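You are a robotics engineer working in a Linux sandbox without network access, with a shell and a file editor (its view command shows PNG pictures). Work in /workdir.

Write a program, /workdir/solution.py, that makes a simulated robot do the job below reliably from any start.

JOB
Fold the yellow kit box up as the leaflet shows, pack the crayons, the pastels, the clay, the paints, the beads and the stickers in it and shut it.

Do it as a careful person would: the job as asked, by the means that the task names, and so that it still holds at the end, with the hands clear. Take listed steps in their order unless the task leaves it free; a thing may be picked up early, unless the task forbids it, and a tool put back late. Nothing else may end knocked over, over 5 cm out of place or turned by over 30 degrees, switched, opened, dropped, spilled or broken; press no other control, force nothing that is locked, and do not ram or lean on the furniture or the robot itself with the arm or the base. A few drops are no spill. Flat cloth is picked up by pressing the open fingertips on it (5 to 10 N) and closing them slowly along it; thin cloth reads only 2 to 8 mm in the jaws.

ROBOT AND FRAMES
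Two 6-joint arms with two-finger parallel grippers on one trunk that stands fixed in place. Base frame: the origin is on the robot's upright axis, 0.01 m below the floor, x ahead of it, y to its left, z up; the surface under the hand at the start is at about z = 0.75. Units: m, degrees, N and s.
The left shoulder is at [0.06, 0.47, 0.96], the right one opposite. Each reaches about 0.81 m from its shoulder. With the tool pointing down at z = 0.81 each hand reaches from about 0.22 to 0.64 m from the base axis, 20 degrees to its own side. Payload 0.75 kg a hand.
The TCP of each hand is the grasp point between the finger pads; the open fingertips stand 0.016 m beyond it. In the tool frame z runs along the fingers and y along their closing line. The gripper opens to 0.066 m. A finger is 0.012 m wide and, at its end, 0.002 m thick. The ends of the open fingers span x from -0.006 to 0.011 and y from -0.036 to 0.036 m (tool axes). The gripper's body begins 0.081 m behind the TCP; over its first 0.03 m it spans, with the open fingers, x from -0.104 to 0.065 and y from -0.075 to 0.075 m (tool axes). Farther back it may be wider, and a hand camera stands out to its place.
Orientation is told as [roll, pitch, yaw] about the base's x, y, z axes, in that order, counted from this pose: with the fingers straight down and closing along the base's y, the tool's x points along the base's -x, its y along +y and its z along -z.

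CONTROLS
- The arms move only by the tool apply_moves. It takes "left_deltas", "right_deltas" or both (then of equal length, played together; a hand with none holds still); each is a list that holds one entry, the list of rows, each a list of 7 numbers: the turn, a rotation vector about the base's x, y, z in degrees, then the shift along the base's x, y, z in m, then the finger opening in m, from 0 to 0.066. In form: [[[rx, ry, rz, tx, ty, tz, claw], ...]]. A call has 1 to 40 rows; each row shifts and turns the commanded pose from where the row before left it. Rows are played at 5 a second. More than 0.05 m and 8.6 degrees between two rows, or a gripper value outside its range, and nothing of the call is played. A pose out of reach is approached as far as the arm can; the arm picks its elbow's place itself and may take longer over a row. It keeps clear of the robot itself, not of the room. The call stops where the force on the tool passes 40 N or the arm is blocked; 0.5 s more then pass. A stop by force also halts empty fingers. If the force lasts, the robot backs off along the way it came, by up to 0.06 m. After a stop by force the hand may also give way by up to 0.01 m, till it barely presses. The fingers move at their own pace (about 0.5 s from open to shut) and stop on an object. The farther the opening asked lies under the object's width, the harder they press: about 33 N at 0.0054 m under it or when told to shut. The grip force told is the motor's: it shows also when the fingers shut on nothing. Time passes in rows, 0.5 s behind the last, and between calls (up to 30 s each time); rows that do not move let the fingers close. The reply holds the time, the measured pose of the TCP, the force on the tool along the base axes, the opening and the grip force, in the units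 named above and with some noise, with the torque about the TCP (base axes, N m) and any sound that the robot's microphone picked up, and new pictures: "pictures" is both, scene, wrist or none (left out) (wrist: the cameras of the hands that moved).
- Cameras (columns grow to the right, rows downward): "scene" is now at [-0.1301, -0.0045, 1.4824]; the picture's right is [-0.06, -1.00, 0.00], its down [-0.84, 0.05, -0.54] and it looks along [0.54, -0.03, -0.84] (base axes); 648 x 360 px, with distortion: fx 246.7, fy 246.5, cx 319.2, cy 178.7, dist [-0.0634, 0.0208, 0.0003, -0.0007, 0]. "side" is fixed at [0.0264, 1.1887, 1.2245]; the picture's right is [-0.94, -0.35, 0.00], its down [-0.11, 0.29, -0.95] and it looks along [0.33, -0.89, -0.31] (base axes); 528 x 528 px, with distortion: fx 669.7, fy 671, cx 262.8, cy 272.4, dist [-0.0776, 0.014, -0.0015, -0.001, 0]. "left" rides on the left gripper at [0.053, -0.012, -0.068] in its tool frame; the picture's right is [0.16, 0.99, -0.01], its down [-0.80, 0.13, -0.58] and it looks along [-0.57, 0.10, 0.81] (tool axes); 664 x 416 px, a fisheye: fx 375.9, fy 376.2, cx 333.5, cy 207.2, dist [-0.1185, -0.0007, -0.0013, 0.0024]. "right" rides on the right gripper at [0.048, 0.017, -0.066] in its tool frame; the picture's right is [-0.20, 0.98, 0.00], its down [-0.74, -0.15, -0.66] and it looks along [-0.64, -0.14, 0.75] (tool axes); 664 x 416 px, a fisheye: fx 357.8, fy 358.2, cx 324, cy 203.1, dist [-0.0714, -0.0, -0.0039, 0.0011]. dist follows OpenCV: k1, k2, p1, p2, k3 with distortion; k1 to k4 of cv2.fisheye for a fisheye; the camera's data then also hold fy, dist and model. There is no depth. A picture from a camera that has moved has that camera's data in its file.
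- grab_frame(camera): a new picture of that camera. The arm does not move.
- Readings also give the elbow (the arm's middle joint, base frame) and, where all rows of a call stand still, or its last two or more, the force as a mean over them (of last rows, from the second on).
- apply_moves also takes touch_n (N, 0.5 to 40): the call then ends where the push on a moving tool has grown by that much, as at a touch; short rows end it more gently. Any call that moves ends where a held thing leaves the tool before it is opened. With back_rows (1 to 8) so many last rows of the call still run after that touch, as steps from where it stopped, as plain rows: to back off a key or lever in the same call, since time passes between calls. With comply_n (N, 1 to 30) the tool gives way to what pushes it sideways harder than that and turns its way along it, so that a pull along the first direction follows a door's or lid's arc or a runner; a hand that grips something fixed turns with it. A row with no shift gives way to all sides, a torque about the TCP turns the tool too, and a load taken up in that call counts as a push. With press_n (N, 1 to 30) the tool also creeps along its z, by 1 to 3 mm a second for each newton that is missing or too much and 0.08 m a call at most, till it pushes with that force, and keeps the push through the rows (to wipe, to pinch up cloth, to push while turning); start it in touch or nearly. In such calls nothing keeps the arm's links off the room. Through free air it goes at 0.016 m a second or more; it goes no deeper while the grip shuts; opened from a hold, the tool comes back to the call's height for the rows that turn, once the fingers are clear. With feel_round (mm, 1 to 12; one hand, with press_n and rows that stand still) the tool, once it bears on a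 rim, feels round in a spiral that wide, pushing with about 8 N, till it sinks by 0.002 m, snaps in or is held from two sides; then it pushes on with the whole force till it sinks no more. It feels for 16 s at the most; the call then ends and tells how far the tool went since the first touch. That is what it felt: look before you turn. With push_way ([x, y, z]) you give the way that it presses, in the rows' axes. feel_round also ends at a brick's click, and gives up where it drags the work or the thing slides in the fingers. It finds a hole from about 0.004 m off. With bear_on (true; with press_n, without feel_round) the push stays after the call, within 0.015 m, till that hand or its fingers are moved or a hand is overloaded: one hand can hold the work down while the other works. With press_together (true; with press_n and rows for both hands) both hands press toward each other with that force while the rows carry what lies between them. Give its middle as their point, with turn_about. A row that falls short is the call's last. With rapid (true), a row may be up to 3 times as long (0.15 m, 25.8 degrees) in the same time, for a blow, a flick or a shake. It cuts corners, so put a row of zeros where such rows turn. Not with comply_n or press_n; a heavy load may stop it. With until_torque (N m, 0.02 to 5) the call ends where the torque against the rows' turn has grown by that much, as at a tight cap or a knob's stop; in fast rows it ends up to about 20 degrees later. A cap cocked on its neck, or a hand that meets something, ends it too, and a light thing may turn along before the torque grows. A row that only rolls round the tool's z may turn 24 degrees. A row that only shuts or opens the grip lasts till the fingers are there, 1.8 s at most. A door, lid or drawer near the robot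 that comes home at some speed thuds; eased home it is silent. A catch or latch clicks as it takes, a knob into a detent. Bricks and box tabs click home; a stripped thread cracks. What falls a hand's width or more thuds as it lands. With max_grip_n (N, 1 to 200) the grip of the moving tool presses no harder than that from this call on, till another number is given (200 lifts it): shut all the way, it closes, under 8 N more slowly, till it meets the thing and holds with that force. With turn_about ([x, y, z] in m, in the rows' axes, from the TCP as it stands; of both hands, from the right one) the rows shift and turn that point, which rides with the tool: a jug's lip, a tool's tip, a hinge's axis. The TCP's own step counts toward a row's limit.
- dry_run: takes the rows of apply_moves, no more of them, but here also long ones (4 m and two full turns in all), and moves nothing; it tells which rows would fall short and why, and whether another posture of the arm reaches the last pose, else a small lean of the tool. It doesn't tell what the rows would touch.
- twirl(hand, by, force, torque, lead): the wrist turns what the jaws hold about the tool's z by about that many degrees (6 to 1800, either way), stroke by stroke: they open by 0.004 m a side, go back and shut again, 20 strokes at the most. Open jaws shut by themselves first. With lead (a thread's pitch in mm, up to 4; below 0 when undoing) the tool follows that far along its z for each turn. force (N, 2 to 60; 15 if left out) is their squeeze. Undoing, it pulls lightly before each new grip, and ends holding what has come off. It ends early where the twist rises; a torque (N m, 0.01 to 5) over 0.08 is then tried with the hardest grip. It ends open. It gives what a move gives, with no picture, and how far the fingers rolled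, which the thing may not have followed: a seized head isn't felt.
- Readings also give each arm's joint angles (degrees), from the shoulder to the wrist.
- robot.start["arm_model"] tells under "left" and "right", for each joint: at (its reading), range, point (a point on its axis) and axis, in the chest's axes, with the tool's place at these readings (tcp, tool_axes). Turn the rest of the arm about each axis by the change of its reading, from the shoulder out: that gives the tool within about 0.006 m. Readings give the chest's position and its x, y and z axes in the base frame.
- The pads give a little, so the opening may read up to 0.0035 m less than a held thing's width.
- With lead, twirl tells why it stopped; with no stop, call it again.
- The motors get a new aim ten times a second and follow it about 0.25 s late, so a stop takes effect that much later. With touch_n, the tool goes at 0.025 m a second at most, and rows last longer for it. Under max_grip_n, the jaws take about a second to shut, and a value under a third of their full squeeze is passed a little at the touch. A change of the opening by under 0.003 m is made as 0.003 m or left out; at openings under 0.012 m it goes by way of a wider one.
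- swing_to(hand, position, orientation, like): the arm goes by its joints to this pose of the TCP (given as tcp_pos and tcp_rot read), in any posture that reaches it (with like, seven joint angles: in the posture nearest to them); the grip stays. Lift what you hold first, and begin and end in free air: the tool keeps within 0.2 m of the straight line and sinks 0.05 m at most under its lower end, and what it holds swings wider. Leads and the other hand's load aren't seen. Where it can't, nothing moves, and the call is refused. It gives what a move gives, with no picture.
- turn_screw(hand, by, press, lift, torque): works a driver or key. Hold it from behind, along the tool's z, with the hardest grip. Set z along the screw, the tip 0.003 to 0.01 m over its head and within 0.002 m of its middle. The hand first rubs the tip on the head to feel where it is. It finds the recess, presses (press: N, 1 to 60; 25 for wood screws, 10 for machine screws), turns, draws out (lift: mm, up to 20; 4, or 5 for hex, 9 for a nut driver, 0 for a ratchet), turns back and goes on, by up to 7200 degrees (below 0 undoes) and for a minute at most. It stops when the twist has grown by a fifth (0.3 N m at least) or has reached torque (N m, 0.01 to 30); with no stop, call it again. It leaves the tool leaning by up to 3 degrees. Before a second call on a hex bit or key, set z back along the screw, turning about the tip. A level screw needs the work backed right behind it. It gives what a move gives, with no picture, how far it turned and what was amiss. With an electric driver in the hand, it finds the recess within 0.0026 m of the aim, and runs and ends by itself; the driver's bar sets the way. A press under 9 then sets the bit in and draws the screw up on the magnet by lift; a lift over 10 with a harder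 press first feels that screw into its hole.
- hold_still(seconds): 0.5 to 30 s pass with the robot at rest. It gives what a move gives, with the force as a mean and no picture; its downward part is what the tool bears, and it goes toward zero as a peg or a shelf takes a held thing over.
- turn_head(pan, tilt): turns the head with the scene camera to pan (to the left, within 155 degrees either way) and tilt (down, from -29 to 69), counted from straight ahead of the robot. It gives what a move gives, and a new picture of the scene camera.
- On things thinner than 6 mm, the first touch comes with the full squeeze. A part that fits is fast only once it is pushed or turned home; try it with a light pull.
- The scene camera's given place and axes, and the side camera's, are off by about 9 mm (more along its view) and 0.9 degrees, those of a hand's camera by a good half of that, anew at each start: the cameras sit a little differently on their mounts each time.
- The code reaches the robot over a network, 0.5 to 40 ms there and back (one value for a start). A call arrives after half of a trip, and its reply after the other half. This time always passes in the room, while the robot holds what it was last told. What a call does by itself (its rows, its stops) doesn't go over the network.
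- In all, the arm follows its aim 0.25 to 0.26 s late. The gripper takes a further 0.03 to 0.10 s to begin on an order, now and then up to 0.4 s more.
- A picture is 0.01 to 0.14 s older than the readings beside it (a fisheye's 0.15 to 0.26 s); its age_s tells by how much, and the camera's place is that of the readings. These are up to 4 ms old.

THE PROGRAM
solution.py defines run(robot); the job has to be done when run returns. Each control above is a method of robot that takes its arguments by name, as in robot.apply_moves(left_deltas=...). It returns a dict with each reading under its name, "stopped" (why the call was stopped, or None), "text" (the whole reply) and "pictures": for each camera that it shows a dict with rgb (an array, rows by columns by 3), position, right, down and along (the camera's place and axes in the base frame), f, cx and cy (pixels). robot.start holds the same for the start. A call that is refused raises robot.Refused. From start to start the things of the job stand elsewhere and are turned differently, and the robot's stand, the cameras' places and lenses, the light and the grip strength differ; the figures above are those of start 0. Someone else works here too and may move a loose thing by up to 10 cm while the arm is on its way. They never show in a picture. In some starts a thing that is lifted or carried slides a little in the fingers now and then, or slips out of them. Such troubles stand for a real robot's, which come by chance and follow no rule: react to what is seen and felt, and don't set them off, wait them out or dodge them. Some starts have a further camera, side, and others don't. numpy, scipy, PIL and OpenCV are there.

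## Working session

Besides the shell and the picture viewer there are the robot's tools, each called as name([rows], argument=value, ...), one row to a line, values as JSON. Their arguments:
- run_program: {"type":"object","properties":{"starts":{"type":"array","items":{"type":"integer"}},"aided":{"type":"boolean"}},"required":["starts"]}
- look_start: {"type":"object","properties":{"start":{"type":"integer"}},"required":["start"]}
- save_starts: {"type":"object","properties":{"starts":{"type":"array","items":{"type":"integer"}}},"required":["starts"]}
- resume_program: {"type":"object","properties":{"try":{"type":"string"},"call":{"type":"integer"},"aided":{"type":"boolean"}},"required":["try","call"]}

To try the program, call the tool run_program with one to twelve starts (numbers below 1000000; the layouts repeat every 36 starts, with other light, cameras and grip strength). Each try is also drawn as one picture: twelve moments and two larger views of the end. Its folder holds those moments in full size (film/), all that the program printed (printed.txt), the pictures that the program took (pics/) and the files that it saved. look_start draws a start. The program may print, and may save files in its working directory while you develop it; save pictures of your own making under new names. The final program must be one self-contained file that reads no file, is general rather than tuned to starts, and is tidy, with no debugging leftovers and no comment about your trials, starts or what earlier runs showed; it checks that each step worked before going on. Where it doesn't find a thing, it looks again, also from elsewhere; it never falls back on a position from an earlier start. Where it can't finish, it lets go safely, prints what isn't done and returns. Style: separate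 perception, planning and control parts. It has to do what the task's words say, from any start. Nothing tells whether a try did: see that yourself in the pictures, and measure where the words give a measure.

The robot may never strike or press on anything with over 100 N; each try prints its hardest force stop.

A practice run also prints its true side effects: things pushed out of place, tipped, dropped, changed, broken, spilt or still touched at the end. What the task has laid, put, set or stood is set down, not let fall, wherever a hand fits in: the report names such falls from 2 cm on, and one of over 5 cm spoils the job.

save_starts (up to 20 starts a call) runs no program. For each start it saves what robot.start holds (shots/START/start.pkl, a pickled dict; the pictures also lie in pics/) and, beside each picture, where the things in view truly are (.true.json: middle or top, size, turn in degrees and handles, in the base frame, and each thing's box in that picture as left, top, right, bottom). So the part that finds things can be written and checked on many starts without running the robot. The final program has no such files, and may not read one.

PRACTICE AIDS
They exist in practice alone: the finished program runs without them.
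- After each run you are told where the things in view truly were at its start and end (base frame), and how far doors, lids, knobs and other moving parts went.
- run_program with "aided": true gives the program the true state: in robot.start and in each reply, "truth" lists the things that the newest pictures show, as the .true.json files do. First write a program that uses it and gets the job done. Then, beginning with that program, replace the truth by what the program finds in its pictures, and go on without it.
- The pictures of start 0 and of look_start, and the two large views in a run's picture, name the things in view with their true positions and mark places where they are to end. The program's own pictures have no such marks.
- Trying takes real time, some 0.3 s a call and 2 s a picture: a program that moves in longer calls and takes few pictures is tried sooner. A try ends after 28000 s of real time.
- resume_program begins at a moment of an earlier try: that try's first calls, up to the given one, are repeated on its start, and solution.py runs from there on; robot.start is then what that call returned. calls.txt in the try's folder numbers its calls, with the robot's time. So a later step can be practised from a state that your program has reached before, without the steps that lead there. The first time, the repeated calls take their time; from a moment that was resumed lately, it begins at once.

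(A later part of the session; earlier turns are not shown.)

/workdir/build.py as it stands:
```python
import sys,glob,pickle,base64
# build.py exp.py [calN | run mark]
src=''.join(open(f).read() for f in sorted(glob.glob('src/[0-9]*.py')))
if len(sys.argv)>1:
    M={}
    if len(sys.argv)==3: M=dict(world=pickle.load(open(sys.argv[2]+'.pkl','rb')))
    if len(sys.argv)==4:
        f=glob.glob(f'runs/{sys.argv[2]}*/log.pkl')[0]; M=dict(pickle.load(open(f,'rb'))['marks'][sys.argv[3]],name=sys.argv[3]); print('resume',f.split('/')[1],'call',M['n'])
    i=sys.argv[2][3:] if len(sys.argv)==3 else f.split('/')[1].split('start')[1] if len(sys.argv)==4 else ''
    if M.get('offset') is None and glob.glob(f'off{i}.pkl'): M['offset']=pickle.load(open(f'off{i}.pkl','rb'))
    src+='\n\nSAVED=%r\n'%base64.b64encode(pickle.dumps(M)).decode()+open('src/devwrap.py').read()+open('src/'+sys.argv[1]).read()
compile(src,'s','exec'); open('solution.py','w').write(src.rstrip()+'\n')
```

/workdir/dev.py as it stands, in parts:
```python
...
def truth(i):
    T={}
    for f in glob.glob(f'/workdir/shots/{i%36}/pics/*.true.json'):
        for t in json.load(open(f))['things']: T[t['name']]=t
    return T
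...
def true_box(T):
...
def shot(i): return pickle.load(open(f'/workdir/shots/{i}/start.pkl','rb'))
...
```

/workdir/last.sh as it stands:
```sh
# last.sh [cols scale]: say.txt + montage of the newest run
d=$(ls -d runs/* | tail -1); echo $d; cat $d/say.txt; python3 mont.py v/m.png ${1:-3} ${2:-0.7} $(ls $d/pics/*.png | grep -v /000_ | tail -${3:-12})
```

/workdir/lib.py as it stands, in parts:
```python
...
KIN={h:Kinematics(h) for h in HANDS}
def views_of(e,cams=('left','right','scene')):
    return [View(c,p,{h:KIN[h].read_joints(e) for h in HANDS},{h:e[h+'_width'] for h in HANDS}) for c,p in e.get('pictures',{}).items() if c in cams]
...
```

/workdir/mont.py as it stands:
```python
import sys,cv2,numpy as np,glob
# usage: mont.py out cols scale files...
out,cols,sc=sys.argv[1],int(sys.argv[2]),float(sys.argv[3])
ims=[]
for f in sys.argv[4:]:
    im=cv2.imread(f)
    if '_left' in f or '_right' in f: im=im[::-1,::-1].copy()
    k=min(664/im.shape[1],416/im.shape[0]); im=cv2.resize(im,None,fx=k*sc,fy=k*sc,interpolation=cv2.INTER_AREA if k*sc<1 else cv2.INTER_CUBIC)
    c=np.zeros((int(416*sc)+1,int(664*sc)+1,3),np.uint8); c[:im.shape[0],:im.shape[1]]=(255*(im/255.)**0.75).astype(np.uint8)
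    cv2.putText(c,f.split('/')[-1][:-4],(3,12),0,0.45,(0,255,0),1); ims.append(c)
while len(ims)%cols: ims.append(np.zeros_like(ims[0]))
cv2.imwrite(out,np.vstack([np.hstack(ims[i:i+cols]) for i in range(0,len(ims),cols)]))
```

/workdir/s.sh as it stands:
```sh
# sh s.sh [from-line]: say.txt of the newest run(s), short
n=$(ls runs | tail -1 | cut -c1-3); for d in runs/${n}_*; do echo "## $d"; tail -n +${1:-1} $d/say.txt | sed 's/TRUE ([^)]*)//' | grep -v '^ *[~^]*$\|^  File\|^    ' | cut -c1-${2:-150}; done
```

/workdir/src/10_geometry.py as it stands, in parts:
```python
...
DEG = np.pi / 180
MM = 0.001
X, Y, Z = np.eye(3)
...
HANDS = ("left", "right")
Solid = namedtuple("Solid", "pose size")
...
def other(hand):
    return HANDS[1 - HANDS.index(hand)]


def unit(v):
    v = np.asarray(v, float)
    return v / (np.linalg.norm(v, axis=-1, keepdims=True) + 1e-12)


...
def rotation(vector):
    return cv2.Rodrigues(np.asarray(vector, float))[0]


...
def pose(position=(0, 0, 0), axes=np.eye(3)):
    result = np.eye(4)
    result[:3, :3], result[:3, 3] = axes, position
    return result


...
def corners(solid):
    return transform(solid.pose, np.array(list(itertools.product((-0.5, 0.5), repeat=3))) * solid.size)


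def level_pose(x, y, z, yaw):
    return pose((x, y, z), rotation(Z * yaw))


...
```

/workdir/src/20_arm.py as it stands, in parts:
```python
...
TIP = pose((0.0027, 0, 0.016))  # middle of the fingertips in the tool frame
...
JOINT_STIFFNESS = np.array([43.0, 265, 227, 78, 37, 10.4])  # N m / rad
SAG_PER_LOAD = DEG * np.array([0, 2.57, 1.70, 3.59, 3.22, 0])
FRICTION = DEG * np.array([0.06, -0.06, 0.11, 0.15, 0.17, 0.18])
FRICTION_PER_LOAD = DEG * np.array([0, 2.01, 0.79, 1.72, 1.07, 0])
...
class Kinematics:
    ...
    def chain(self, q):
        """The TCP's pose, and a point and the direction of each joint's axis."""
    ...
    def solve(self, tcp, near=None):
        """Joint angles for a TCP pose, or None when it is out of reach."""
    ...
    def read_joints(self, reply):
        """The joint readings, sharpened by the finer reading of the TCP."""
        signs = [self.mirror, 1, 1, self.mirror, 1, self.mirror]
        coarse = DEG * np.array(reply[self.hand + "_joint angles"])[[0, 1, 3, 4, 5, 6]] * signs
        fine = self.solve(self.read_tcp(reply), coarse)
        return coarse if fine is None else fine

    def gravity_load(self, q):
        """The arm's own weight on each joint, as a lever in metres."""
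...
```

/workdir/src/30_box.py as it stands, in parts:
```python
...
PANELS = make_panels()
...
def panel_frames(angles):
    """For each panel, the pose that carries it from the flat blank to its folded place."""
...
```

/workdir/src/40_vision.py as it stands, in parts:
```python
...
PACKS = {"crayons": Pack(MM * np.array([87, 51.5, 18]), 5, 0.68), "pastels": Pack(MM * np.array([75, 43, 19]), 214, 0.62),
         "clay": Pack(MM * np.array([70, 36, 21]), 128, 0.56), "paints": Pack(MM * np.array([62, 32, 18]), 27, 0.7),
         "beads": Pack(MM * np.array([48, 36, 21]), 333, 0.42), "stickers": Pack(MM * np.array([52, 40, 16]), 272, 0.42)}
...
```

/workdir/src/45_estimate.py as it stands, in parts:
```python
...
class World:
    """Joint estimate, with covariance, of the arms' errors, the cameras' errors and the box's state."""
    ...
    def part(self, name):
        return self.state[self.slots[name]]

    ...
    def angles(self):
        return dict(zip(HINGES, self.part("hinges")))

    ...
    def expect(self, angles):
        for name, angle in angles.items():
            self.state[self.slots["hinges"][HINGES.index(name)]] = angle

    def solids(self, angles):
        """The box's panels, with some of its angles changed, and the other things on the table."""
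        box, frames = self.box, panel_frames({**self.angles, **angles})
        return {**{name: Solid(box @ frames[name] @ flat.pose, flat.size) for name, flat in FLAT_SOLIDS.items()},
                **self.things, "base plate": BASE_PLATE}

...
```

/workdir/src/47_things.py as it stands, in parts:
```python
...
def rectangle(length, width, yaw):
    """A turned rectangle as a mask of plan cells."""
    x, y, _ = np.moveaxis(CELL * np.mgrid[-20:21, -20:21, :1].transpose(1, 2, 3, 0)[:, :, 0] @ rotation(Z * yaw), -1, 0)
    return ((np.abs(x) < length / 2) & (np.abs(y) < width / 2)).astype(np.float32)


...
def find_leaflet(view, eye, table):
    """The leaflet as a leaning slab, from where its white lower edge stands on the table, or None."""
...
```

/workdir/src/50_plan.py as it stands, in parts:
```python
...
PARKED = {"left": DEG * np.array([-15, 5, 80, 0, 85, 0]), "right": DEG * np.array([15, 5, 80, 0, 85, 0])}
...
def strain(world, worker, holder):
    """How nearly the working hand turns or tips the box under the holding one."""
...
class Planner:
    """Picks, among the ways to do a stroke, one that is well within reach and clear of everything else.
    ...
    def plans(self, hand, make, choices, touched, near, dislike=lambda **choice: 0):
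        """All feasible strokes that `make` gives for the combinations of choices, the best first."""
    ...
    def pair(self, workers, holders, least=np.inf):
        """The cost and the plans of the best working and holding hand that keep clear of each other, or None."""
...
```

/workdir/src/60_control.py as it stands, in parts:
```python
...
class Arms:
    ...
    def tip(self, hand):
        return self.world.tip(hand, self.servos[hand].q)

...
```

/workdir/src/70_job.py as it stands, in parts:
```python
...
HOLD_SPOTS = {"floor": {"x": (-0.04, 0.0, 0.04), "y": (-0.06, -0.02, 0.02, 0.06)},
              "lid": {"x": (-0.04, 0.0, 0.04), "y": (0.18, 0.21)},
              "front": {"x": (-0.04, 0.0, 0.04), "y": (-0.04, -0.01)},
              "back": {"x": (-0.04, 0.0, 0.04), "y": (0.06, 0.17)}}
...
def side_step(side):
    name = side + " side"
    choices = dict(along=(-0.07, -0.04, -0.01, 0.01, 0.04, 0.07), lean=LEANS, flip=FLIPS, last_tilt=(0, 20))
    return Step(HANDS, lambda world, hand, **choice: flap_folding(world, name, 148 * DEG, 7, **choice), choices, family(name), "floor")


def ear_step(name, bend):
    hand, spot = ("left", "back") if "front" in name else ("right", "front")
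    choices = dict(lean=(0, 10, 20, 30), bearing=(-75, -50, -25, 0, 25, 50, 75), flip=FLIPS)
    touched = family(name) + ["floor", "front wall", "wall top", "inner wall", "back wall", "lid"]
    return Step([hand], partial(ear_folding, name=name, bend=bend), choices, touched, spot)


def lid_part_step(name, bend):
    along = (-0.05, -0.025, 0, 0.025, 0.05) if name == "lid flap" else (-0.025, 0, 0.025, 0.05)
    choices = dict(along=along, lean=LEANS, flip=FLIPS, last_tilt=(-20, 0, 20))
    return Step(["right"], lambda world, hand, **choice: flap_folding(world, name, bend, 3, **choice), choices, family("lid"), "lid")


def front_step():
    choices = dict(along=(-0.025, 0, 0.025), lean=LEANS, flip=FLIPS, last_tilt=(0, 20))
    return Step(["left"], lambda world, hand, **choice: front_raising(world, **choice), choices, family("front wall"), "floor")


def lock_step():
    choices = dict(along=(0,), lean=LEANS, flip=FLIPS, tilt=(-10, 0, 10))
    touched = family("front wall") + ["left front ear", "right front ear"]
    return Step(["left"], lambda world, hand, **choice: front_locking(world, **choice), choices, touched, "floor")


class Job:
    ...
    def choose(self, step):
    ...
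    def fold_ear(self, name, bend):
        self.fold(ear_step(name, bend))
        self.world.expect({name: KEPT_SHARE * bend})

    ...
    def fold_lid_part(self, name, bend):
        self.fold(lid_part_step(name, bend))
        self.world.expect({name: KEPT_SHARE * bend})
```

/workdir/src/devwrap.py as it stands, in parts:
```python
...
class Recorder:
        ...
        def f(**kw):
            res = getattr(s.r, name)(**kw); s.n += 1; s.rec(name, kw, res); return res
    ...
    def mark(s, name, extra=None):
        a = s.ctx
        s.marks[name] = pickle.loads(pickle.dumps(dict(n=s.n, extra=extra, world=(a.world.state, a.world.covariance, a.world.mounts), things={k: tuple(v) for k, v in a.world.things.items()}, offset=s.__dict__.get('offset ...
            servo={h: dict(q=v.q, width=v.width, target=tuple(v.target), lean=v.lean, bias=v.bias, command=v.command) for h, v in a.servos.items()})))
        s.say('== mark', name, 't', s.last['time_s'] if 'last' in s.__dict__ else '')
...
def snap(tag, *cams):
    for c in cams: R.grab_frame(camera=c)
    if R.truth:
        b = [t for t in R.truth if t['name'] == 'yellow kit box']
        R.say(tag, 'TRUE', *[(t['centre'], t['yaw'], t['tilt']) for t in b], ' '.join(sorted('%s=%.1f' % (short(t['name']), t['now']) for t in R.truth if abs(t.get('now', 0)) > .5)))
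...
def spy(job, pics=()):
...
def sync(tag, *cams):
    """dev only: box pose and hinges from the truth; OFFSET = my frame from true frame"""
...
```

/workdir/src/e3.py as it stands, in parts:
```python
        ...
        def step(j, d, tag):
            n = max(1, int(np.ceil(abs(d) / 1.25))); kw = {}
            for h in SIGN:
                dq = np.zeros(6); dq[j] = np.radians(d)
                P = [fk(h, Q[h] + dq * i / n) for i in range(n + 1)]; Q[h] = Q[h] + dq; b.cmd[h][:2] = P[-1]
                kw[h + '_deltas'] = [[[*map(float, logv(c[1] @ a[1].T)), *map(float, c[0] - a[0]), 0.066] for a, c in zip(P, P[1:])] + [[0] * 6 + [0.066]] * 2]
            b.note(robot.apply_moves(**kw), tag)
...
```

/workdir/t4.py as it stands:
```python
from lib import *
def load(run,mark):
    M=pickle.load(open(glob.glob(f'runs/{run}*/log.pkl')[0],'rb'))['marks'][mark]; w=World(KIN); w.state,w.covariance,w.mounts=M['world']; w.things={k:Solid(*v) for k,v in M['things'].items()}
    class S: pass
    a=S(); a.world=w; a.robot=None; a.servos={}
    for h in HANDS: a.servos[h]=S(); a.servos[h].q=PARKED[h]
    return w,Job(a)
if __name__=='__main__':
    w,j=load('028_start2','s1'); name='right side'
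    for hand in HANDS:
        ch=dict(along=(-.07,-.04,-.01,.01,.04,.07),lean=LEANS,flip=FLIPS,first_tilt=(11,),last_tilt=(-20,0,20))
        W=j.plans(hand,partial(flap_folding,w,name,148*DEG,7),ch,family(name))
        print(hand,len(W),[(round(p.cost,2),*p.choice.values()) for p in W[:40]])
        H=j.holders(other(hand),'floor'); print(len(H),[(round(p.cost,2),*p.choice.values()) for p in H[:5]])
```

```bash
cd /workdir && cat > t5.py <<'E'
from t4 import *
def diag(w,step,n=4):
    P=Planner(w); flat=[n for n,f in panel_frames(w.angles).items() if f[2,2]>.99]
    for hand in step.hands:
        W=P.plans(hand,partial(step.make,w,hand),step.choices,step.touched,PARKED[hand])
        holds=dict(HOLD_SPOTS[step.spot], lean=(15, 28, 38), bearing=(-50, -25, 0, 25, 50), spin=(0, 180))
        H=P.plans(other(hand),partial(holding,w,other(hand)),holds,flat,PARKED[other(hand)]); b=P.pair(W,H)
        print(hand,len(W),[(round(p.cost,2),*p.choice.values()) for p in W[:n]],'\n  H',len(H),[(round(p.cost,2),*p.choice.values()) for p in H[:n]],'\n  pair',b and (round(b[0],2),b[1].choice,b[2].choice))
if __name__=='__main__':
    w,j=load('037_start9','f2'); print({k:round(v/DEG) for k,v in w.angles.items()}); print(w.part('box'))
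    for n in ('left back ear','right back ear'): print(n); diag(w,ear_step(n,150*DEG))
    for n in ('left lid wing','right lid wing','lid flap'): print(n); diag(w,lid_part_step(n,162*DEG))
E
python3 t5.py | sed 's/np.float64//g'
```

```text
{'front wall': 90, 'wall top': 79, 'inner wall': 100, 'back wall': 0, 'lid': 0, 'lid flap': 0, 'right side': 89, 'right front ear': 90, 'right back ear': -7, 'right lid wing': 0, 'left side': 81, 'left front ear': 90, 'left back ear': -15, 'left lid wing': 0}
[-0.     -0.0001 -2.9729  0.4199  0.0673  0.7445]
left back ear
right 0 [] 
  H 28 [((0.14), 0.0, -0.01, 15, -25, 180), ((0.19), 0.0, -0.01, 15, -50, 180), ((0.3), -0.04, -0.01, 15, 0, 0), ((0.4), 0.0, -0.01, 15, 0, 0)] 
  pair None
right back ear
right 52 [((0.32), 20, -25, 1), ((0.35), 20, 0, 1), ((0.35), 10, 0, 1), ((0.35), 20, 25, 1)] 
  H 28 [((0.14), 0.0, -0.01, 15, -25, 180), ((0.19), 0.0, -0.01, 15, -50, 180), ((0.3), -0.04, -0.01, 15, 0, 0), ((0.4), 0.0, -0.01, 15, 0, 0)] 
  pair ((1.25), {'lean': 30, 'bearing': 25, 'flip': -1}, {'x': 0.0, 'y': -0.01, 'lean': 15, 'bearing': -50, 'spin': 180})
left lid wing
right 0 [] 
  H 7 [((0.97), 0.0, 0.18, 38, 0, 0), ((1.36), 0.0, 0.18, 38, -25, 180), ((1.48), 0.0, 0.18, 38, -25, 0), ((1.95), 0.04, 0.18, 38, 25, 180)] 
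  pair None
right lid wing
right 174 [((0.08), 0, -20, 1, 20), ((0.08), 0.025, -20, 1, 20), ((0.09), -0.025, -10, 1, 20), ((0.09), 0.05, -20, 1, 0)] 
  H 7 [((0.97), 0.0, 0.18, 38, 0, 0), ((1.36), 0.0, 0.18, 38, -25, 180), ((1.48), 0.0, 0.18, 38, -25, 0), ((1.95), 0.04, 0.18, 38, 25, 180)] 
  pair ((1.48), {'along': 0.025, 'lean': 30, 'flip': -1, 'last_tilt': 0}, {'x': 0.0, 'y': 0.18, 'lean': 38, 'bearing': 0, 'spin': 0})
lid flap
right 89 [((0.03), 0.05, -20, -1, 20), ((0.03), 0, -10, -1, 20), ((0.04), 0.025, -10, -1, 20), ((0.04), 0.025, -10, -1, 0)] 
  H 7 [((0.97), 0.0, 0.18, 38, 0, 0), ((1.36), 0.0, 0.18, 38, -25, 180), ((1.48), 0.0, 0.18, 38, -25, 0), ((1.95), 0.04, 0.18, 38, 25, 180)] 
  pair ((1.36), {'along': -0.05, 'lean': 0, 'flip': -1, 'last_tilt': 20}, {'x': 0.0, 'y': 0.18, 'lean': 38, 'bearing': 0, 'spin': 0})
```

```bash
cd /workdir && cat dev.py | head -40; python3 - <<'E'
from lib import *
T=truth(9); print({k:{a:b for a,b in v.items() if a not in('box','name')} for k,v in T.items() if 'kit box ' not in k})
E
```

```text
import pickle,json,glob,cv2,numpy as np
from scipy.spatial.transform import Rotation as Rot
np.set_printoptions(precision=4,suppress=True,linewidth=200)
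def proj_cam(pic,Q):
    k=pic['dist']
    if pic['model']=='fisheye':
        r=np.hypot(Q[...,0],Q[...,1])+1e-12; t=np.arctan2(r,Q[...,2]); t2=t*t
        s=t*(1+t2*(k[0]+t2*(k[1]+t2*(k[2]+t2*k[3]))))/r; x,y=Q[...,0]*s,Q[...,1]*s
    else:
        a,b=Q[...,0]/Q[...,2],Q[...,1]/Q[...,2]; r2=a*a+b*b; s=1+r2*(k[0]+r2*(k[1]+r2*k[4]))
        x=a*s+2*k[2]*a*b+k[3]*(r2+2*a*a); y=b*s+k[2]*(r2+2*b*b)+2*k[3]*a*b
    return np.stack([pic['f']*x+pic['cx'],pic['fy']*y+pic['cy']],-1)
def campose(pic):
    T=np.eye(4); u,_,v=np.linalg.svd(np.stack([pic['right'],pic['down'],pic['along']],1)); T[:3,:3]=u@v; T[:3,3]=pic['position']; return T
def proj(pic,P,T=None):
    T=campose(pic) if T is None else T
    return proj_cam(pic,(P-T[:3,3])@T[:3,:3])
def truth(i):
    T={}
    for f in glob.glob(f'/workdir/shots/{i%36}/pics/*.true.json'):
        for t in json.load(open(f))['things']: T[t['name']]=t
    return T
LOC={'right front ear':(.1215,-.1173),'right side':(.1215,0),'right lid wing':(.1115,.2316),'right back ear':(.1214,.1165),'lid':(0,.2283),'back wall':(0,.1166),'front wall':(0,-.1166),'wall top':(0,-.145),'inner wall':(0,-.173),'left front ear':(-.1215,-.1173),'left side':(-.1215,0),'left back ear':(-.1214,.1165),'left lid wing':(-.1115,.2316),'lid flap':(0,.3354)}
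def true_box(T):
    if isinstance(T,list): T={t['name']:t for t in T}
    A=[(0,0)];B=[T['yellow kit box']['centre'][:2]]
    for n,l in LOC.items():
        t=T.get('yellow kit box '+n)
        if t: A.append(l);B.append(t['centre'][:2])
    A=np.array(A);B=np.array(B);a=A-A.mean(0);b=B-B.mean(0)
    y=np.arctan2((a[:,0]*b[:,1]-a[:,1]*b[:,0]).sum(),(a*b).sum())
    M=np.eye(4);M[:3,:3]=Rot.from_rotvec([0,0,y]).as_matrix();M[:2,3]=B.mean(0)-M[:2,:2]@A.mean(0)
    zs=[t['foot_top_z'][0] for t in T.values() if 'foot_top_z' in t][:1]+[T['yellow kit box']['centre'][2]-.0015]+[t['centre'][2]-t['size'][2]/2 for t in T.values() if 'foot_top_z' in t]
    M[2,3]=np.mean(zs)
    return M
def shot(i): return pickle.load(open(f'/workdir/shots/{i}/start.pkl','rb'))
def rect(pic,B,T=None,res=0.0005,z=0.003,xr=(-.17,.17),yr=(-.22,.38)):
    Y,X=np.meshgrid(np.arange(*yr,res),np.arange(*xr,res))
    P=np.stack([X,Y,0*X+z],-1)@B[:3,:3].T+B[:3,3]
    uv=proj(pic,P,T).astype(np.float32)
{'yellow kit box': {'centre': [0.421, 0.06, 0.745], 'size': [0.193, 0.183, 0.003], 'yaw': -173.0, 'tilt': 0, 'foot_top_z': [0.743, 0.746]}, 'crayons': {'centre': [0.346, -0.393, 0.752], 'size': [0.085, 0.05, 0.018], 'yaw': -129.0, 'tilt': 0, 'foot_top_z': [0.743, 0.761]}, 'pastels': {'centre': [0.629, -0.228, 0.753], 'size': [0.076, 0.043, 0.02], 'yaw': -126.0, 'tilt': 0, 'foot_top_z': [0.743, 0.763]}, 'clay': {'centre': [0.633, -0.349, 0.754], 'size': [0.069, 0.035, 0.021], 'yaw': -35.0, 'tilt': 0, 'foot_top_z': [0.743, 0.764]}, 'paints': {'centre': [0.657, 0.436, 0.753], 'size': [0.06, 0.031, 0.018], 'yaw': -178.0, 'tilt': 0, 'foot_top_z': [0.743, 0.762]}, 'beads': {'centre': [0.622, 0.316, 0.754], 'size': [0.047, 0.035, 0.02], 'yaw': -177.0, 'tilt': 0, 'foot_top_z': [0.743, 0.764]}, 'stickers': {'centre':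 [0.562, 0.41, 0.751], 'size': [0.049, 0.038, 0.016], 'yaw': 159.0, 'tilt': 0, 'foot_top_z': [0.743, 0.759]}}
```

```bash
cd /workdir && cat > lay.py <<'E'
from lib import *
def layout(i):
    f=f'/workdir/v/lay{i}.pkl'
    if not os.path.exists(f):
        T=truth(i); B=true_box(T); v=views_of(shot(i),('scene',))[0]; L=find_leaflet(v,v.given_pose,B[2,3])
        th={n:(level_pose(*T[n]['centre'],T[n]['yaw']*DEG),np.array(T[n]['size'])) for n in PACKS if n in T}
        if L: th['leaflet']=tuple(L)
        pickle.dump((B,th),open(f,'wb'))
    B,th=pickle.load(open(f,'rb')); w=World(KIN); w.things={k:Solid(*v) for k,v in th.items()}
    w.state[w.slots['box']]=0,0,np.arctan2(B[1,0],B[0,0])%(2*np.pi),*B[:3,3]
    w.mounts=pickle.load(open(glob.glob('/workdir/runs/037_start9/log.pkl')[0],'rb'))['marks']['f2']['world'][2]
    return w
def draw(w,label='',s=230,spheres=()):
    im=np.full((int(.8*s),int(1.3*s),3),255,np.uint8); px=lambda p:np.round(np.c_[(.65-p[:,1])*s,(.9-p[:,0])*s]).astype(np.int32)
    for n,o in w.solids({}).items():
        c=(0,190,230) if n in PANELS else (170,170,170) if n not in PACKS else tuple(map(int,cv2.cvtColor(np.uint8([[[PACKS[n].hue/2,255,220]]]),cv2.COLOR_HSV2BGR)[0,0]))
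        cv2.fillConvexPoly(im,cv2.convexHull(px(corners(o))),c)
    cv2.putText(im,label,(2,im.shape[0]-4),0,.4,(0,0,0)); cv2.rectangle(im,(0,0),im.shape[1::-1],(0,0,0)); return im
if __name__=='__main__':
    ims=[]
    for i in range(36):
        w=layout(i); b=w.part('box'); ims.append(draw(w,'%d: %.2f %.2f %.0f'%(i,b[3],b[4],b[2]/DEG)))
    cv2.imwrite('v/m.png',np.vstack([np.hstack(ims[k:k+6]) for k in range(0,36,6)]))
E
python3 lay.py
```

```text
(no output)
```

View /workdir/v/m.png

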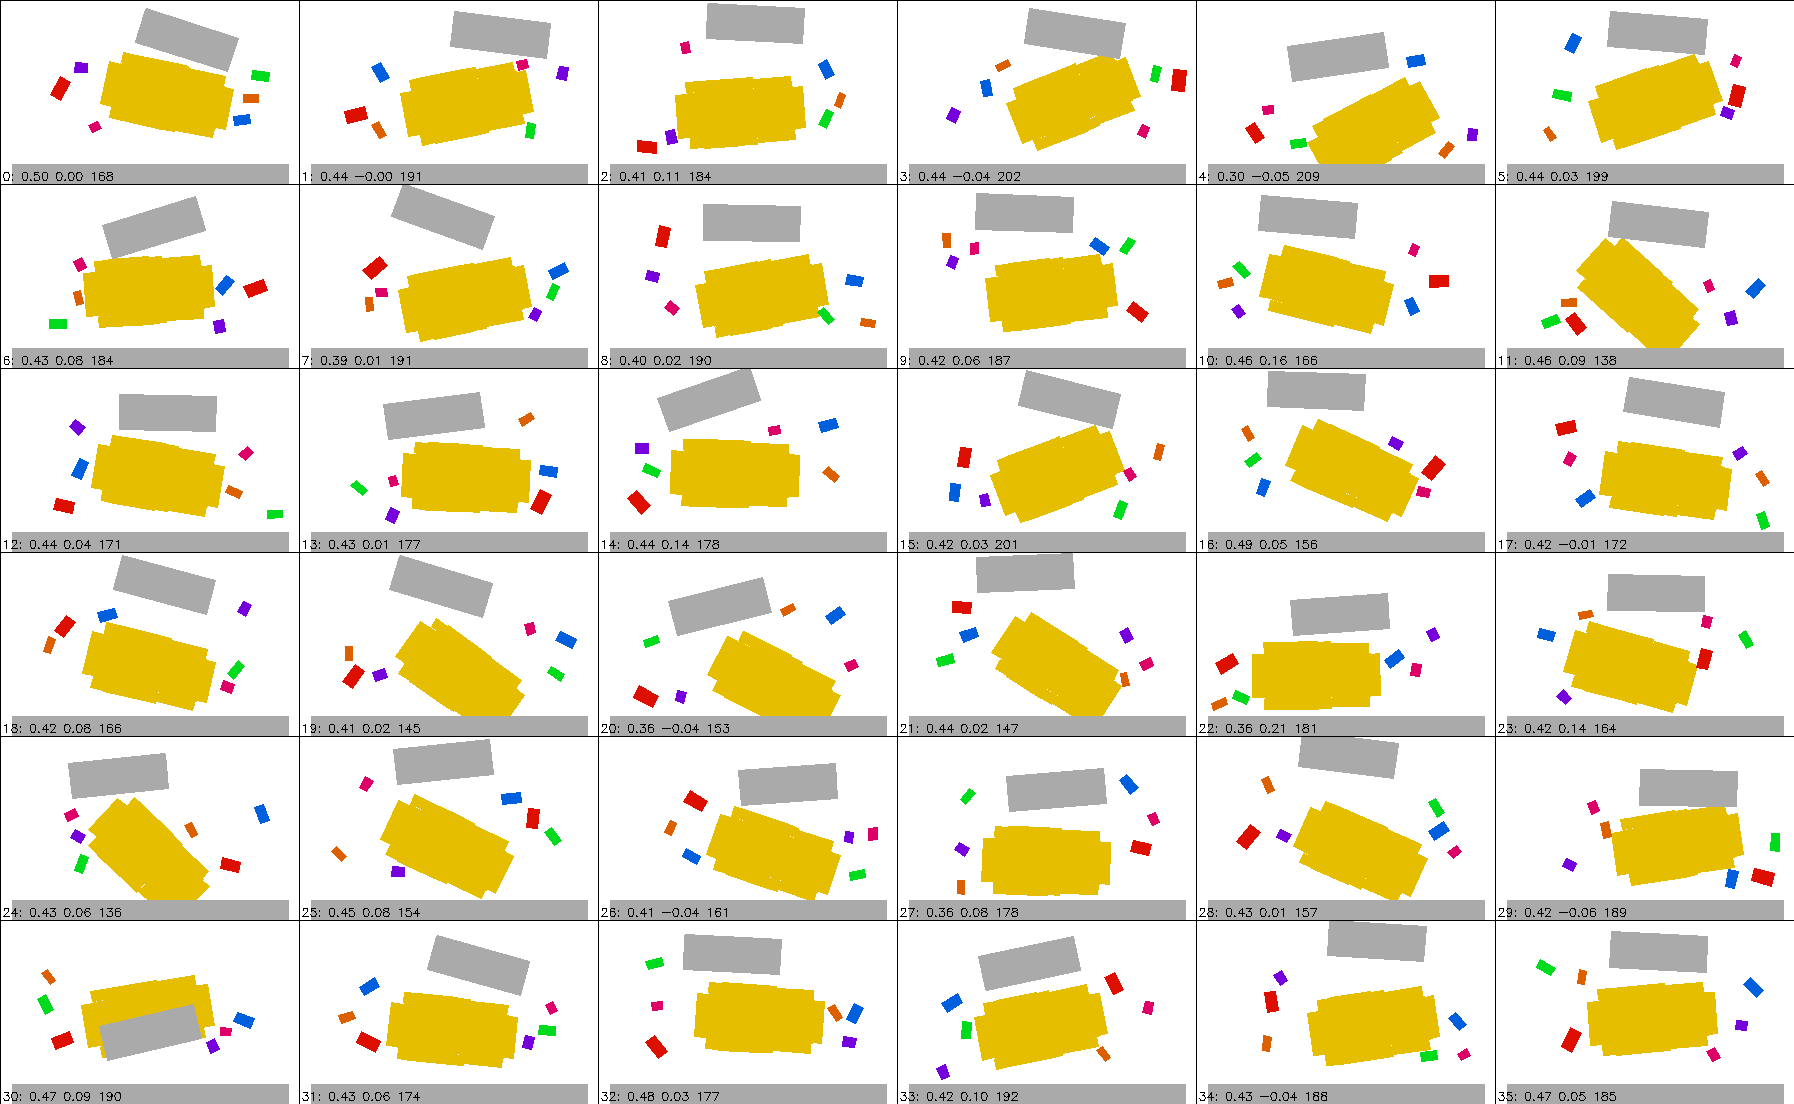

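```bash
cd /workdir && cat > fmap.py <<'E'
from lay import *
def job(w):
    class S: pass
    a=S(); a.world=w; a.robot=None; a.servos={}
    for h in HANDS: a.servos[h]=S(); a.servos[h].q=PARKED[h]
    return Job(a)
D=lambda **k:{n.replace('_',' '):v*DEG for n,v in k.items()}
A0={}; A1=D(left_side=85,right_side=85,left_front_ear=-14,right_front_ear=-14,left_back_ear=-14,right_back_ear=-14); A2={**A1,**D(left_front_ear=78,right_front_ear=78)}
A3={**A2,**D(front_wall=42,wall_top=45,inner_wall=31)}; A4={**A2,**D(front_wall=90,wall_top=85,inner_wall=95,left_front_ear=90,right_front_ear=90)}; A5={**A4,**D(left_back_ear=85,right_back_ear=85)}
ST={'ls':(side_step('left'),A0),'rs':(side_step('right'),A0),'lfe':(ear_step('left front ear',135*DEG),A1),'rfe':(ear_step('right front ear',135*DEG),A1),'fr':(front_step(),A2),'lock':(lock_step(),A3),
 'lbe':(ear_step('left back ear',145*DEG),A4),'rbe':(ear_step('right back ear',145*DEG),A4),'lw':(lid_part_step('left lid wing',162*DEG),A5),'rw':(lid_part_step('right lid wing',162*DEG),A5),'flap':(lid_part_step('lid flap',162*DEG),A5)}
XS=np.arange(.30,.50,.03); YS=np.arange(.26,-.07,-.04); YW=(160,180,200)
if __name__=='__main__':
    for k in sys.argv[1:]:
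        w=layout(9); w.things={}; w.expect(ST[k][1]); j=job(w); out=[k]
        for x in XS[::-1]:
            s='%.2f '%x
            for yaw in YW:
                for y in YS:
                    w.state[w.slots['box'][2:5]]=yaw*DEG,x,y
                    try: a,b=j.choose(ST[k][0]); c=a.cost+b.cost+strain(w,a,b); s+=str(min(9,int(c)))
                    except Failure: s+='.'
                s+='  '
            out.append(s)
        open(f'v/fmap_{k}.txt','w').write('\n'.join(out)+'\n')
E
(python3 fmap.py lw lbe ls lfe fr > /tmp/f1 2>&1 &); (python3 fmap.py rw rbe flap rs rfe lock > /tmp/f2 2>&1 &); sleep 240; cat /tmp/f1 /tmp/f2; ls v/fmap*
```

```text
ls: cannot access 'v/fmap*': No such file or directory
```

```bash
cd /workdir && sleep 200; cat /tmp/f1 /tmp/f2; cat v/fmap*; ps aux | grep fmap | head -3
```

```text
rw
0.48 2224347..  11111....  2112.....  
0.45 .........  011113...  11113....  
0.42 .........  001112...  10112....  
0.39 .........  .........  000114...  
0.36 .........  .........  000112...  
0.33 .........  .........  0000113..  
0.30 .........  .........  0011113..  
agent     6309  0.0  0.0   4320  2652 ?        S    00:47   0:00 grep fmap
```

```bash
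cd /workdir && pkill -f fmap.py; cat v/fmap_lw*; cat > src/e13.py <<'E'
def experiment(a, w):
    j = spy(Job(a), ('lift', 'fold'))
    for tag, f in (('b2', lambda: j.fold_ear('right back ear', 150 * DEG)), ('w2', lambda: j.fold_lid_part('right lid wing', 162 * DEG)), ('w3', lambda: j.fold_lid_part('lid flap', 172 * DEG))):
        f(); sync(tag, 'left', 'right'); R.mark(tag)
    snap('end', 'scene')
E
python3 build.py e13.py 037_start9 f2 && python3 mock.py 9
```

```text
lw
0.48 1000012..  .........  .........  
0.45 10000114.  ...224...  .........  
0.42 00000113.  .21111...  .........  
0.39 00000113.  2111113..  .........  
0.36 00000113.  1110012..  .........  
0.33 0000112..  1100012..  .....34..  
0.30 3332223..  1000012..  ....212..  
resume 037_start9 call 148
ok time 180 calls 95 pics 18
```

resume_program(try="037_start9", call=148, aided=true)

```text
start 9: the program ran to its end; ended at 325 s after 20 calls; force stops 1, the hardest at 40 N; side effects: kit box lid is still touched; picture: runs/038_start9/film.png
truly, at the start (base frame, m): yellow kit box middle [0.421, 0.06, 0.745], turned -173.0 degrees; crayons middle [0.346, -0.393, 0.752], turned -129.0 degrees; yellow kit box inside top [0.421, 0.058, 0.746], turned -173.0 degrees; pastels middle [0.629, -0.228, 0.753], turned -126.0 degrees; clay middle [0.633, -0.349, 0.754], turned -35.0 degrees; paints middle [0.657, 0.436, 0.753], turned -178.0 degrees; beads middle [0.622, 0.316, 0.754], turned -177.0 degrees; stickers middle [0.562, 0.41, 0.751], turned 159.0 degrees; yellow kit box right front ear middle [0.286, 0.161, 0.745], turned to -0.0 degrees (shut 90.0, open 0.0); yellow kit box front wall middle [0.407, 0.176, 0.745], turned to -0.0 degrees (shut 90.0, open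 0.0); yellow kit box wall top middle [0.403, 0.204, 0.745], turned to -0.0 degrees (shut 90.0, open 0.0); yellow kit box right side middle [0.3, 0.045, 0.745], turned to 0.0 degrees (shut 90.0, open 0.0); yellow kit box inner wall middle [0.4, 0.232, 0.745], turned to 0.0 degrees (shut 90.0, open 0.0); yellow kit box left front ear middle [0.527, 0.191, 0.745], turned to -0.0 degrees (shut 90.0, open 0.0); yellow kit box right back ear middle [0.315, -0.071, 0.745], turned to 0.0 degrees (shut 90.0, open 0.0); yellow kit box left side middle [0.542, 0.075, 0.745], turned to 0.0 degrees (shut 90.0, open 0.0)
truly, at the end (base frame, m): yellow kit box middle [0.423, 0.063, 0.745], turned -171.0 degrees; crayons middle [0.346, -0.393, 0.752], turned -129.0 degrees; yellow kit box inside top [0.423, 0.061, 0.747], turned -171.0 degrees; pastels middle [0.629, -0.228, 0.753], turned -126.0 degrees; clay middle [0.633, -0.349, 0.754], turned -35.0 degrees; paints middle [0.657, 0.436, 0.753], turned -178.0 degrees; beads middle [0.622, 0.316, 0.754], turned -177.0 degrees; stickers middle [0.562, 0.41, 0.751], turned 159.0 degrees; yellow kit box right lid wing middle [0.348, -0.183, 0.745], turned to 0.1 degrees (shut 90.0, open 0.0); yellow kit box back wall middle [0.441, -0.053, 0.745], turned to -0.0 degrees (shut 90.0, open 0.0); yellow kit box lid middle [0.458, -0.163, 0.745], turned to 0.0 degrees (shut 90.0, open 0.0); yellow kit box right back ear middle [0.368, -0.035, 0.771], turned to 89.5 degrees (shut 90.0, open 0.0); yellow kit box lid flap middle [0.474, -0.269, 0.745], turned to 0.1 degrees (shut 90.0, open 0.0); yellow kit box left back ear middle [0.544, -0.035, 0.77], turned to -15.3 degrees (shut 90.0, open 0.0); yellow kit box left lid wing middle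 [0.569, -0.149, 0.745], turned to 0.1 degrees (shut 90.0, open 0.0); yellow kit box right side middle [0.327, 0.048, 0.77], turned to 88.7 degrees (shut 90.0, open 0.0)
truly, parts that move: yellow kit box right front ear turns from 90 (shut) to 0 (open) degrees: -0 at the start, -0 to 89.6 on the way, 89.6 at the end; yellow kit box front wall turns from 90 (shut) to 0 (open) degrees: -0 at the start, -0 to 90 on the way, 89.5 at the end; yellow kit box wall top turns from 90 (shut) to 0 (open) degrees: -0 at the start, -0 to 82.9 on the way, 79.2 at the end; yellow kit box right side turns from 90 (shut) to 0 (open) degrees: 0 at the start, 0 to 88.7 on the way, 88.7 at the end; yellow kit box inner wall turns from 90 (shut) to 0 (open) degrees: 0 at the start, 0 to 109.2 on the way, 99.8 at the end; yellow kit box left front ear turns from 90 (shut) to 0 (open) degrees: -0 at the start, -0 to 89.6 on the way, 89.6 at the end; yellow kit box right back ear turns from 90 (shut) to 0 (open) degrees: 0 at the start, -6.9 to 152.6 on the way, 89.5 at the end; yellow kit box left side turns from 90 (shut) to 0 (open) degrees: 0 at the start, 0 to 88.7 on the way, 88.7 at the end
```

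```bash
cd /workdir && sh s.sh; sh last.sh 4 0.6 12 >/dev/null
```

```text
## runs/038_start9
[148] plan r 0.80 [30, 25, -1] l 0.17 [0.0, -0.01, 15, -50, 180]
[155] fold r at [67.1 34.6 22.9] miss [ 1.8 -0.2 -0.7] push [ 0.5 -0.2  0.2] F [-4 -4  0] w 40
[156] fold  fw=89.5 iw=99.8 lfe=89.6 ls=88.7 rbe=152.6 rfe=89.6 rs=88.7 wt=79.2
[162] b2  fw=89.5 iw=99.8 lfe=89.6 ls=88.7 rbe=89.5 rfe=89.6 wt=79.2
[162] == mark b2 t 312.5
[162] plan r 0.44 [0, 30, -1, 20] l 1.67 [0.04, 0.18, 38, -25, 180]
[168]    ! ['stops so far: 1, the hardest at 40 N', 'stopped in row 4 (right hand): the force on the tool passed its limit at 40 N (the readings are f
[168] if self.pry(worker):
<run_path>.Failure: stopped in row 4 (right hand): the force on the tool passed its limit at 40 N (the readings are from after the stop); the commande
```

View /workdir/v/m.png

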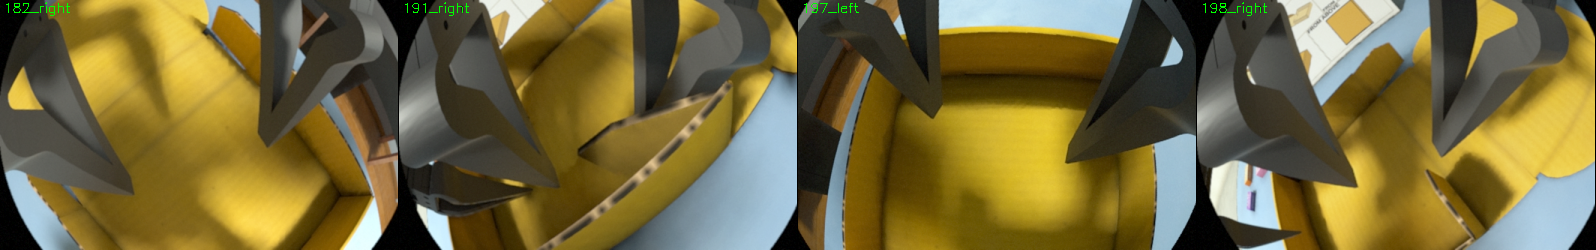

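```bash
cd /workdir && cat calls.py; python3 calls.py 038_start9 163 168; grep -n "stops so" runs/038_start9/say.txt | cut -c1-600
```

```text
# calls.py run first last [hand]: tips in the box frame per call
from lib import *
np.set_printoptions(precision=1)
L=pickle.load(open(sorted(glob.glob(f'runs/{sys.argv[1]}*/log.pkl'))[0],'rb'))['log']; w=World(KIN)
for e in L:
    if int(sys.argv[2])<=e['n']<=int(sys.argv[3]) and 'time_s' in e and 'state' in e:
        w.state=e['state']; B=inverse(w.box)
        for h in sys.argv[4:] or HANDS:
            T=B@w.tip(h,KIN[h].read_joints(e)); G=B@w.tip(h,e['servo'][h]['target'][0]); wd=e[h+'_width']
            print(e['n'],h[0],'t',e['time_s'],'f+',(T[:3,3]+T[:3,1]*wd/2)/MM,'f-',(T[:3,3]-T[:3,1]*wd/2)/MM,'miss',(T[:3,3]-G[:3,3])/MM,'w %.1f g %.0f'%(wd/MM,e[h+'_gripper_force']),*e['extra'])
163 l t 319.7 f+ [ 72.6 177.   79.3] f- [  7.3 180.9  79.1] miss [-0.  -1.  -1.8] w 65.4 g 0
163 r t 319.7 f+ [ 78.5 227.   89.7] f- [143.4 226.9  77. ] miss [-0.2 -1.  -0.8] w 66.1 g 0
164 l t 321.0 f+ [ 72.6 177.8  12.7] f- [  7.3 181.9  12.4] miss [-0.1 -0.2 -1.5] w 65.4 g 0
164 r t 321.0 f+ [ 78.5 227.5  22.5] f- [143.4 227.3  10.2] miss [-0.2 -0.6 -0.9] w 66.1 g 0
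165 l t 321.9 f+ [ 73.8 175.4   5.4] f- [  8.6 180.4   5.1] miss [ 1.2 -2.1 -3.8] w 65.4 g 0
165 r t 321.9 f+ [ 79.  230.9  16.6] f- [143.2 229.9   4.2] miss [-0.1  2.4 -1.8] w 65.4 g 0
166 l t 322.9 f+ [ 73.4 176.7   5.3] f- [  8.1 181.7   4.9] miss [ 0.7 -0.8 -0.1] w 65.4 g 0
166 r t 322.9 f+ [ 78.6 231.   16.5] f- [143.1 230.    4. ] miss [-0.4  2.5 -0.2] w 65.7 g 0
167 l t 323.8 f+ [ 73.8 177.4   5. ] f- [  8.3 182.5   4.7] miss [ 1.  -0.1 -0.2] w 65.7 g 0
167 r t 323.8 f+ [ 78.3 231.   16.6] f- [143.1 229.9   4. ] miss [-0.5  2.4 -0.1] w 66.1 g 0
168 l t 325.0 f+ [ 73.5 175.9   6.1] f- [  8.3 181.3   5.7] miss [ 0.9 -1.4  0.8] w 65.4 g 0 stops so far: 1, the hardest at 40 N stopped in row 4 (right hand): the force on the tool passed its limit at 40 N (the readings are from after the stop); the commanded pose is now the measured one
168 r t 325.0 f+ [ 76.1 230.5  16. ] f- [140.7 229.2   4.2] miss [ 4.2  1.8 -0.1] w 65.7 g 0 stops so far: 1, the hardest at 40 N stopped in row 4 (right hand): the force on the tool passed its limit at 40 N (the readings are from after the stop); the commanded pose is now the measured one
7:[168]    ! ['stops so far: 1, the hardest at 40 N', 'stopped in row 4 (right hand): the force on the tool passed its limit at 40 N (the readings are from after the stop); the commanded pose is now the measured one']
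```

```bash
cd /workdir && cat > t6.py <<'E'
from lib import *
np.set_printoptions(precision=1)
L=pickle.load(open(sorted(glob.glob(f'runs/{sys.argv[1]}*/log.pkl'))[0],'rb'))['log']; h=sys.argv[4]; K=KIN[h]
def reading(q,qc):
    tcp,P,A=K.chain(q); J=np.c_[np.cross(A,tcp[:3,3]-P),A]; tau=JOINT_STIFFNESS*(qc-q+SAG_PER_LOAD*K.gravity_load(q))
    return -np.linalg.solve(J,tau)[:3],tau
for e in L:
    if int(sys.argv[2])<=e['n']<=int(sys.argv[3]) and 'time_s' in e:
        q=K.read_joints(e); s=e['servo'][h]; qc=K.solve(s['command'],q)
        print(e['n'],'q',q/DEG,'F',e[h+'_wrist_force'],'pred',*reading(q,qc),'lean',s['lean'])
        if e['stopped']:
            C=prev['command']
            for r in e['kw'][h+'_deltas'][0]:
                C=pose(C[:3,3]+r[3:6],rotation(np.array(r[:3])*DEG)@C[:3,:3]); print('   ',*reading(pq,K.solve(C,q)))
        prev,pq=s,q
E
python3 t6.py 038_start9 163 168 right
```

```text
163 q [ 32.3  14.3 125.4  55.5  29.8  61.7] F [7.6, 3.8, -4.1] pred [  9.5   6.5 -11.1] [-0.2 -3.4  1.2 -0.4  0.   0.1] lean [-1. -1.  1.  1. -1.  1.]
164 q [ 32.3  25.8 126.   77.   25.   37.8] F [-2.3, -1.0, 4.0] pred [4.2 1.7 5.5] [ 0.   1.2  1.3  0.2 -0.2 -0.1] lean [ 1.   1.   0.6  1.  -1.  -1. ]
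165 q [ 32.2  26.5 126.5  79.9  24.   35.1] F [-2.0, -1.2, 8.1] pred [-13.1  -4.4   2. ] [ 0.1  3.9  0.3 -1.7 -0.1 -0. ] lean [ 1.   1.   1.   0.7 -1.  -1. ]
166 q [ 32.2  26.6 126.5  79.9  24.   35.1] F [-2.9, -5.4, 14.8] pred [-9.1 -4.3 12.8] [ 0.1  5.2  0.4 -0.8 -0.2 -0.1] lean [ 1.   1.   1.   0.7 -1.  -1. ]
167 q [ 32.2  26.5 126.5  79.8  24.   35.2] F [-4.5, -6.4, 16.4] pred [-8.2 -4.  13.6] [ 0.1  5.2  0.5 -0.7 -0.2 -0.2] lean [ 1.   1.   1.   0.7 -1.  -1. ]
168 q [ 32.2  26.8 125.6  77.4  24.2  38. ] F [0.6, 1.1, 1.4] pred [-24.   -9.2   2. ] [-1.7 -0.6 -7.1  0.  -0.4 -0.2] lean [-1. -1. -1. -1.  1.  1.]
    [-42.9 -18.3   6.7] [-0.9  6.4 -6.  -2.4 -0.5  0.1]
    [-62.5 -25.4   0.6] [-1.8  6.4 -9.7 -3.4 -0.8  0.2]
    [-61.7 -24.9  -1.8] [-1.8  5.7 -9.8 -3.4 -0.7  0.2]
    [-60.9 -24.3  -4.3] [-1.8  4.9 -9.9 -3.4 -0.7  0.2]
    [-60.1 -23.8  -6.7] [ -1.8   4.1 -10.   -3.4  -0.6   0.2]
    [-59.2 -23.2  -9.1] [ -1.8   3.3 -10.1  -3.3  -0.5   0.2]
    [-58.4 -22.6 -11.6] [ -1.8   2.5 -10.2  -3.3  -0.5   0.3]
    [-57.6 -22.1 -14. ] [ -1.8   1.8 -10.2  -3.3  -0.4   0.3]
    [-56.8 -21.5 -16.5] [ -1.8   1.  -10.3  -3.3  -0.3   0.3]
    [-56.8 -21.5 -16.9] [ -1.8   0.8 -10.4  -3.2  -0.3   0.3]
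    [-56.8 -21.5 -17.4] [ -1.8   0.6 -10.5  -3.2  -0.3   0.3]
```

```bash
cd /workdir && cat > t7.py <<'E'
from lib import *
np.set_printoptions(precision=1)
for d in sorted(glob.glob('runs/03[1-8]*/log.pkl')):
  L=pickle.load(open(d,'rb'))['log']
  for p,e in zip(L,L[1:]):
    for h in HANDS:
      if e['call']=='apply_moves' and h+'_deltas' in e['kw'] and e['servo'][h]['target'][3] is not None and len(e['kw'][h+'_deltas'][0])>9:
        K=KIN[h]; q=K.read_joints(e); tcp,P,A=K.chain(q); Jt=np.cross(A,(tcp@TIP)[:3,3]-P); S=np.linalg.inv(Jt.T@(Jt/JOINT_STIFFNESS[:,None]))*MM; u=unit(e['servo'][h]['target'][2][:3]*[1,1,0])
        J=np.c_[np.cross(A,tcp[:3,3]-P),A]; fr=JOINT_STIFFNESS*(FRICTION+FRICTION_PER_LOAD*np.abs(K.gravity_load(q))); N=np.linalg.norm(np.linalg.inv(J)[:3]*fr,axis=0)
        w=World(KIN); w.state=e['state']; m=(w.tip(h,q)-w.tip(h,e['servo'][h]['target'][0]))[:3,3]
        print(d[5:15],e['n'],h[0],'q2 %.0f'%(q[2]/DEG),'k %.1f kz %.1f |K u| %.1f'%(u@S@u,Z@S@u,np.linalg.norm(S@u)),'noise',N,'|F| %.0f'%np.linalg.norm(e[h+'_wrist_force']),'in %.1f'%(m@u/MM))
E
python3 t7.py
```

```text
031_start2 39 l q2 64 k 0.5 kz 0.3 |K u| 0.6 noise [ 0.1 16.9  9.5  0.2  0.4  0.1] |F| 16 in 2.4
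031_start2 43 l q2 65 k 0.5 kz 0.3 |K u| 0.6 noise [ 0.1 16.6  9.3  0.3  0.4  0.1] |F| 23 in 2.0
031_start2 61 r q2 90 k 0.5 kz -0.6 |K u| 1.0 noise [ 0.1 12.3  6.4  0.5  0.4  0.1] |F| 12 in 0.8
031_start2 68 r q2 90 k 0.5 kz -0.6 |K u| 1.0 noise [ 0.1 12.3  6.5  0.5  0.4  0.1] |F| 11 in 0.1
031_start2 110 l q2 119 k 0.5 kz -0.5 |K u| 0.8 noise [0.1 8.6 4.1 0.5 0.4 0.1] |F| 10 in 0.4
031_start2 114 l q2 119 k 0.5 kz -0.5 |K u| 0.8 noise [0.1 8.7 4.1 0.5 0.4 0.1] |F| 9 in 0.7
031_start9 39 l q2 62 k 0.4 kz 0.3 |K u| 0.6 noise [ 0.1 17.7 10.   0.3  0.4  0.1] |F| 10 in 1.9
031_start9 43 l q2 63 k 0.4 kz 0.3 |K u| 0.6 noise [ 0.1 17.5  9.9  0.3  0.4  0.1] |F| 8 in 2.5
031_start9 62 r q2 94 k 0.5 kz -0.6 |K u| 1.0 noise [ 0.1 11.6  6.   0.5  0.4  0.1] |F| 13 in 1.0
031_start9 68 r q2 94 k 0.5 kz -0.6 |K u| 1.0 noise [ 0.1 11.6  6.   0.5  0.4  0.1] |F| 11 in 0.6
031_start9 114 l q2 114 k 0.6 kz -0.6 |K u| 1.0 noise [0.1 9.2 4.5 0.5 0.4 0.1] |F| 10 in 0.8
031_start9 118 l q2 114 k 0.6 kz -0.7 |K u| 1.0 noise [0.1 9.3 4.5 0.5 0.4 0.1] |F| 7 in 0.6
033_start9 114 l q2 114 k 0.6 kz -0.7 |K u| 1.0 noise [0.1 9.2 4.5 0.5 0.4 0.1] |F| 8 in 0.8
033_start9 117 l q2 114 k 0.6 kz -0.7 |K u| 1.0 noise [0.1 9.3 4.5 0.5 0.4 0.1] |F| 8 in 0.9
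034_start9 114 l q2 114 k 0.6 kz -0.7 |K u| 1.0 noise [0.1 9.2 4.5 0.5 0.4 0.1] |F| 10 in 0.8
034_start9 117 l q2 114 k 0.6 kz -0.6 |K u| 1.0 noise [0.1 9.3 4.5 0.5 0.4 0.1] |F| 9 in 0.4
038_start9 168 r q2 126 k 1.1 kz -1.1 |K u| 1.8 noise [0.1 8.5 3.7 1.9 0.2 0.3] |F| 2 in -4.2
```

```bash
cd /workdir && ls runs/038_start9/film/; python3 mont.py v/m.png 2 0.8 $(ls runs/038_start9/film/* | tail -2); python3 t6.py 038_start9 166 168 left 2>&1 | head -3
```

```text
00_257s.png
01_257s.png
02_273s.png
03_273s.png
04_291s.png
05_291s.png
06_308s.png
07_308s.png
08_325s.png
09_325s.png
10_325s.png
11_325s.png
166 q [ -52.7   61.3   54.3  -38.3   33.7 -126.1] F [-6.7, 9.9, 15.7] pred [  9.3 -10.7  14.1] [-0.2  8.9  6.1  0.5 -0.  -0. ] lean [-1.   1.   0.6 -0.3  0.9  1. ]
167 q [ -52.8   61.5   54.   -38.1   33.8 -126.1] F [17.2, -12.2, 21.6] pred [ 25.5 -27.9  23.6] [-2.3 16.4 12.9  0.6  1.4 -0. ] lean [-1.  1.  1. -1.  1.  1.]
168 q [ -52.6   61.1   54.5  -38.7   33.8 -125.3] F [-4.9, 6.4, 2.6] pred [ 7.4 -2.  27.1] [-2.4 18.  10.7  1.3  1.5 -0.2] lean [-1.  1.  1. -1.  1.  1.]
```

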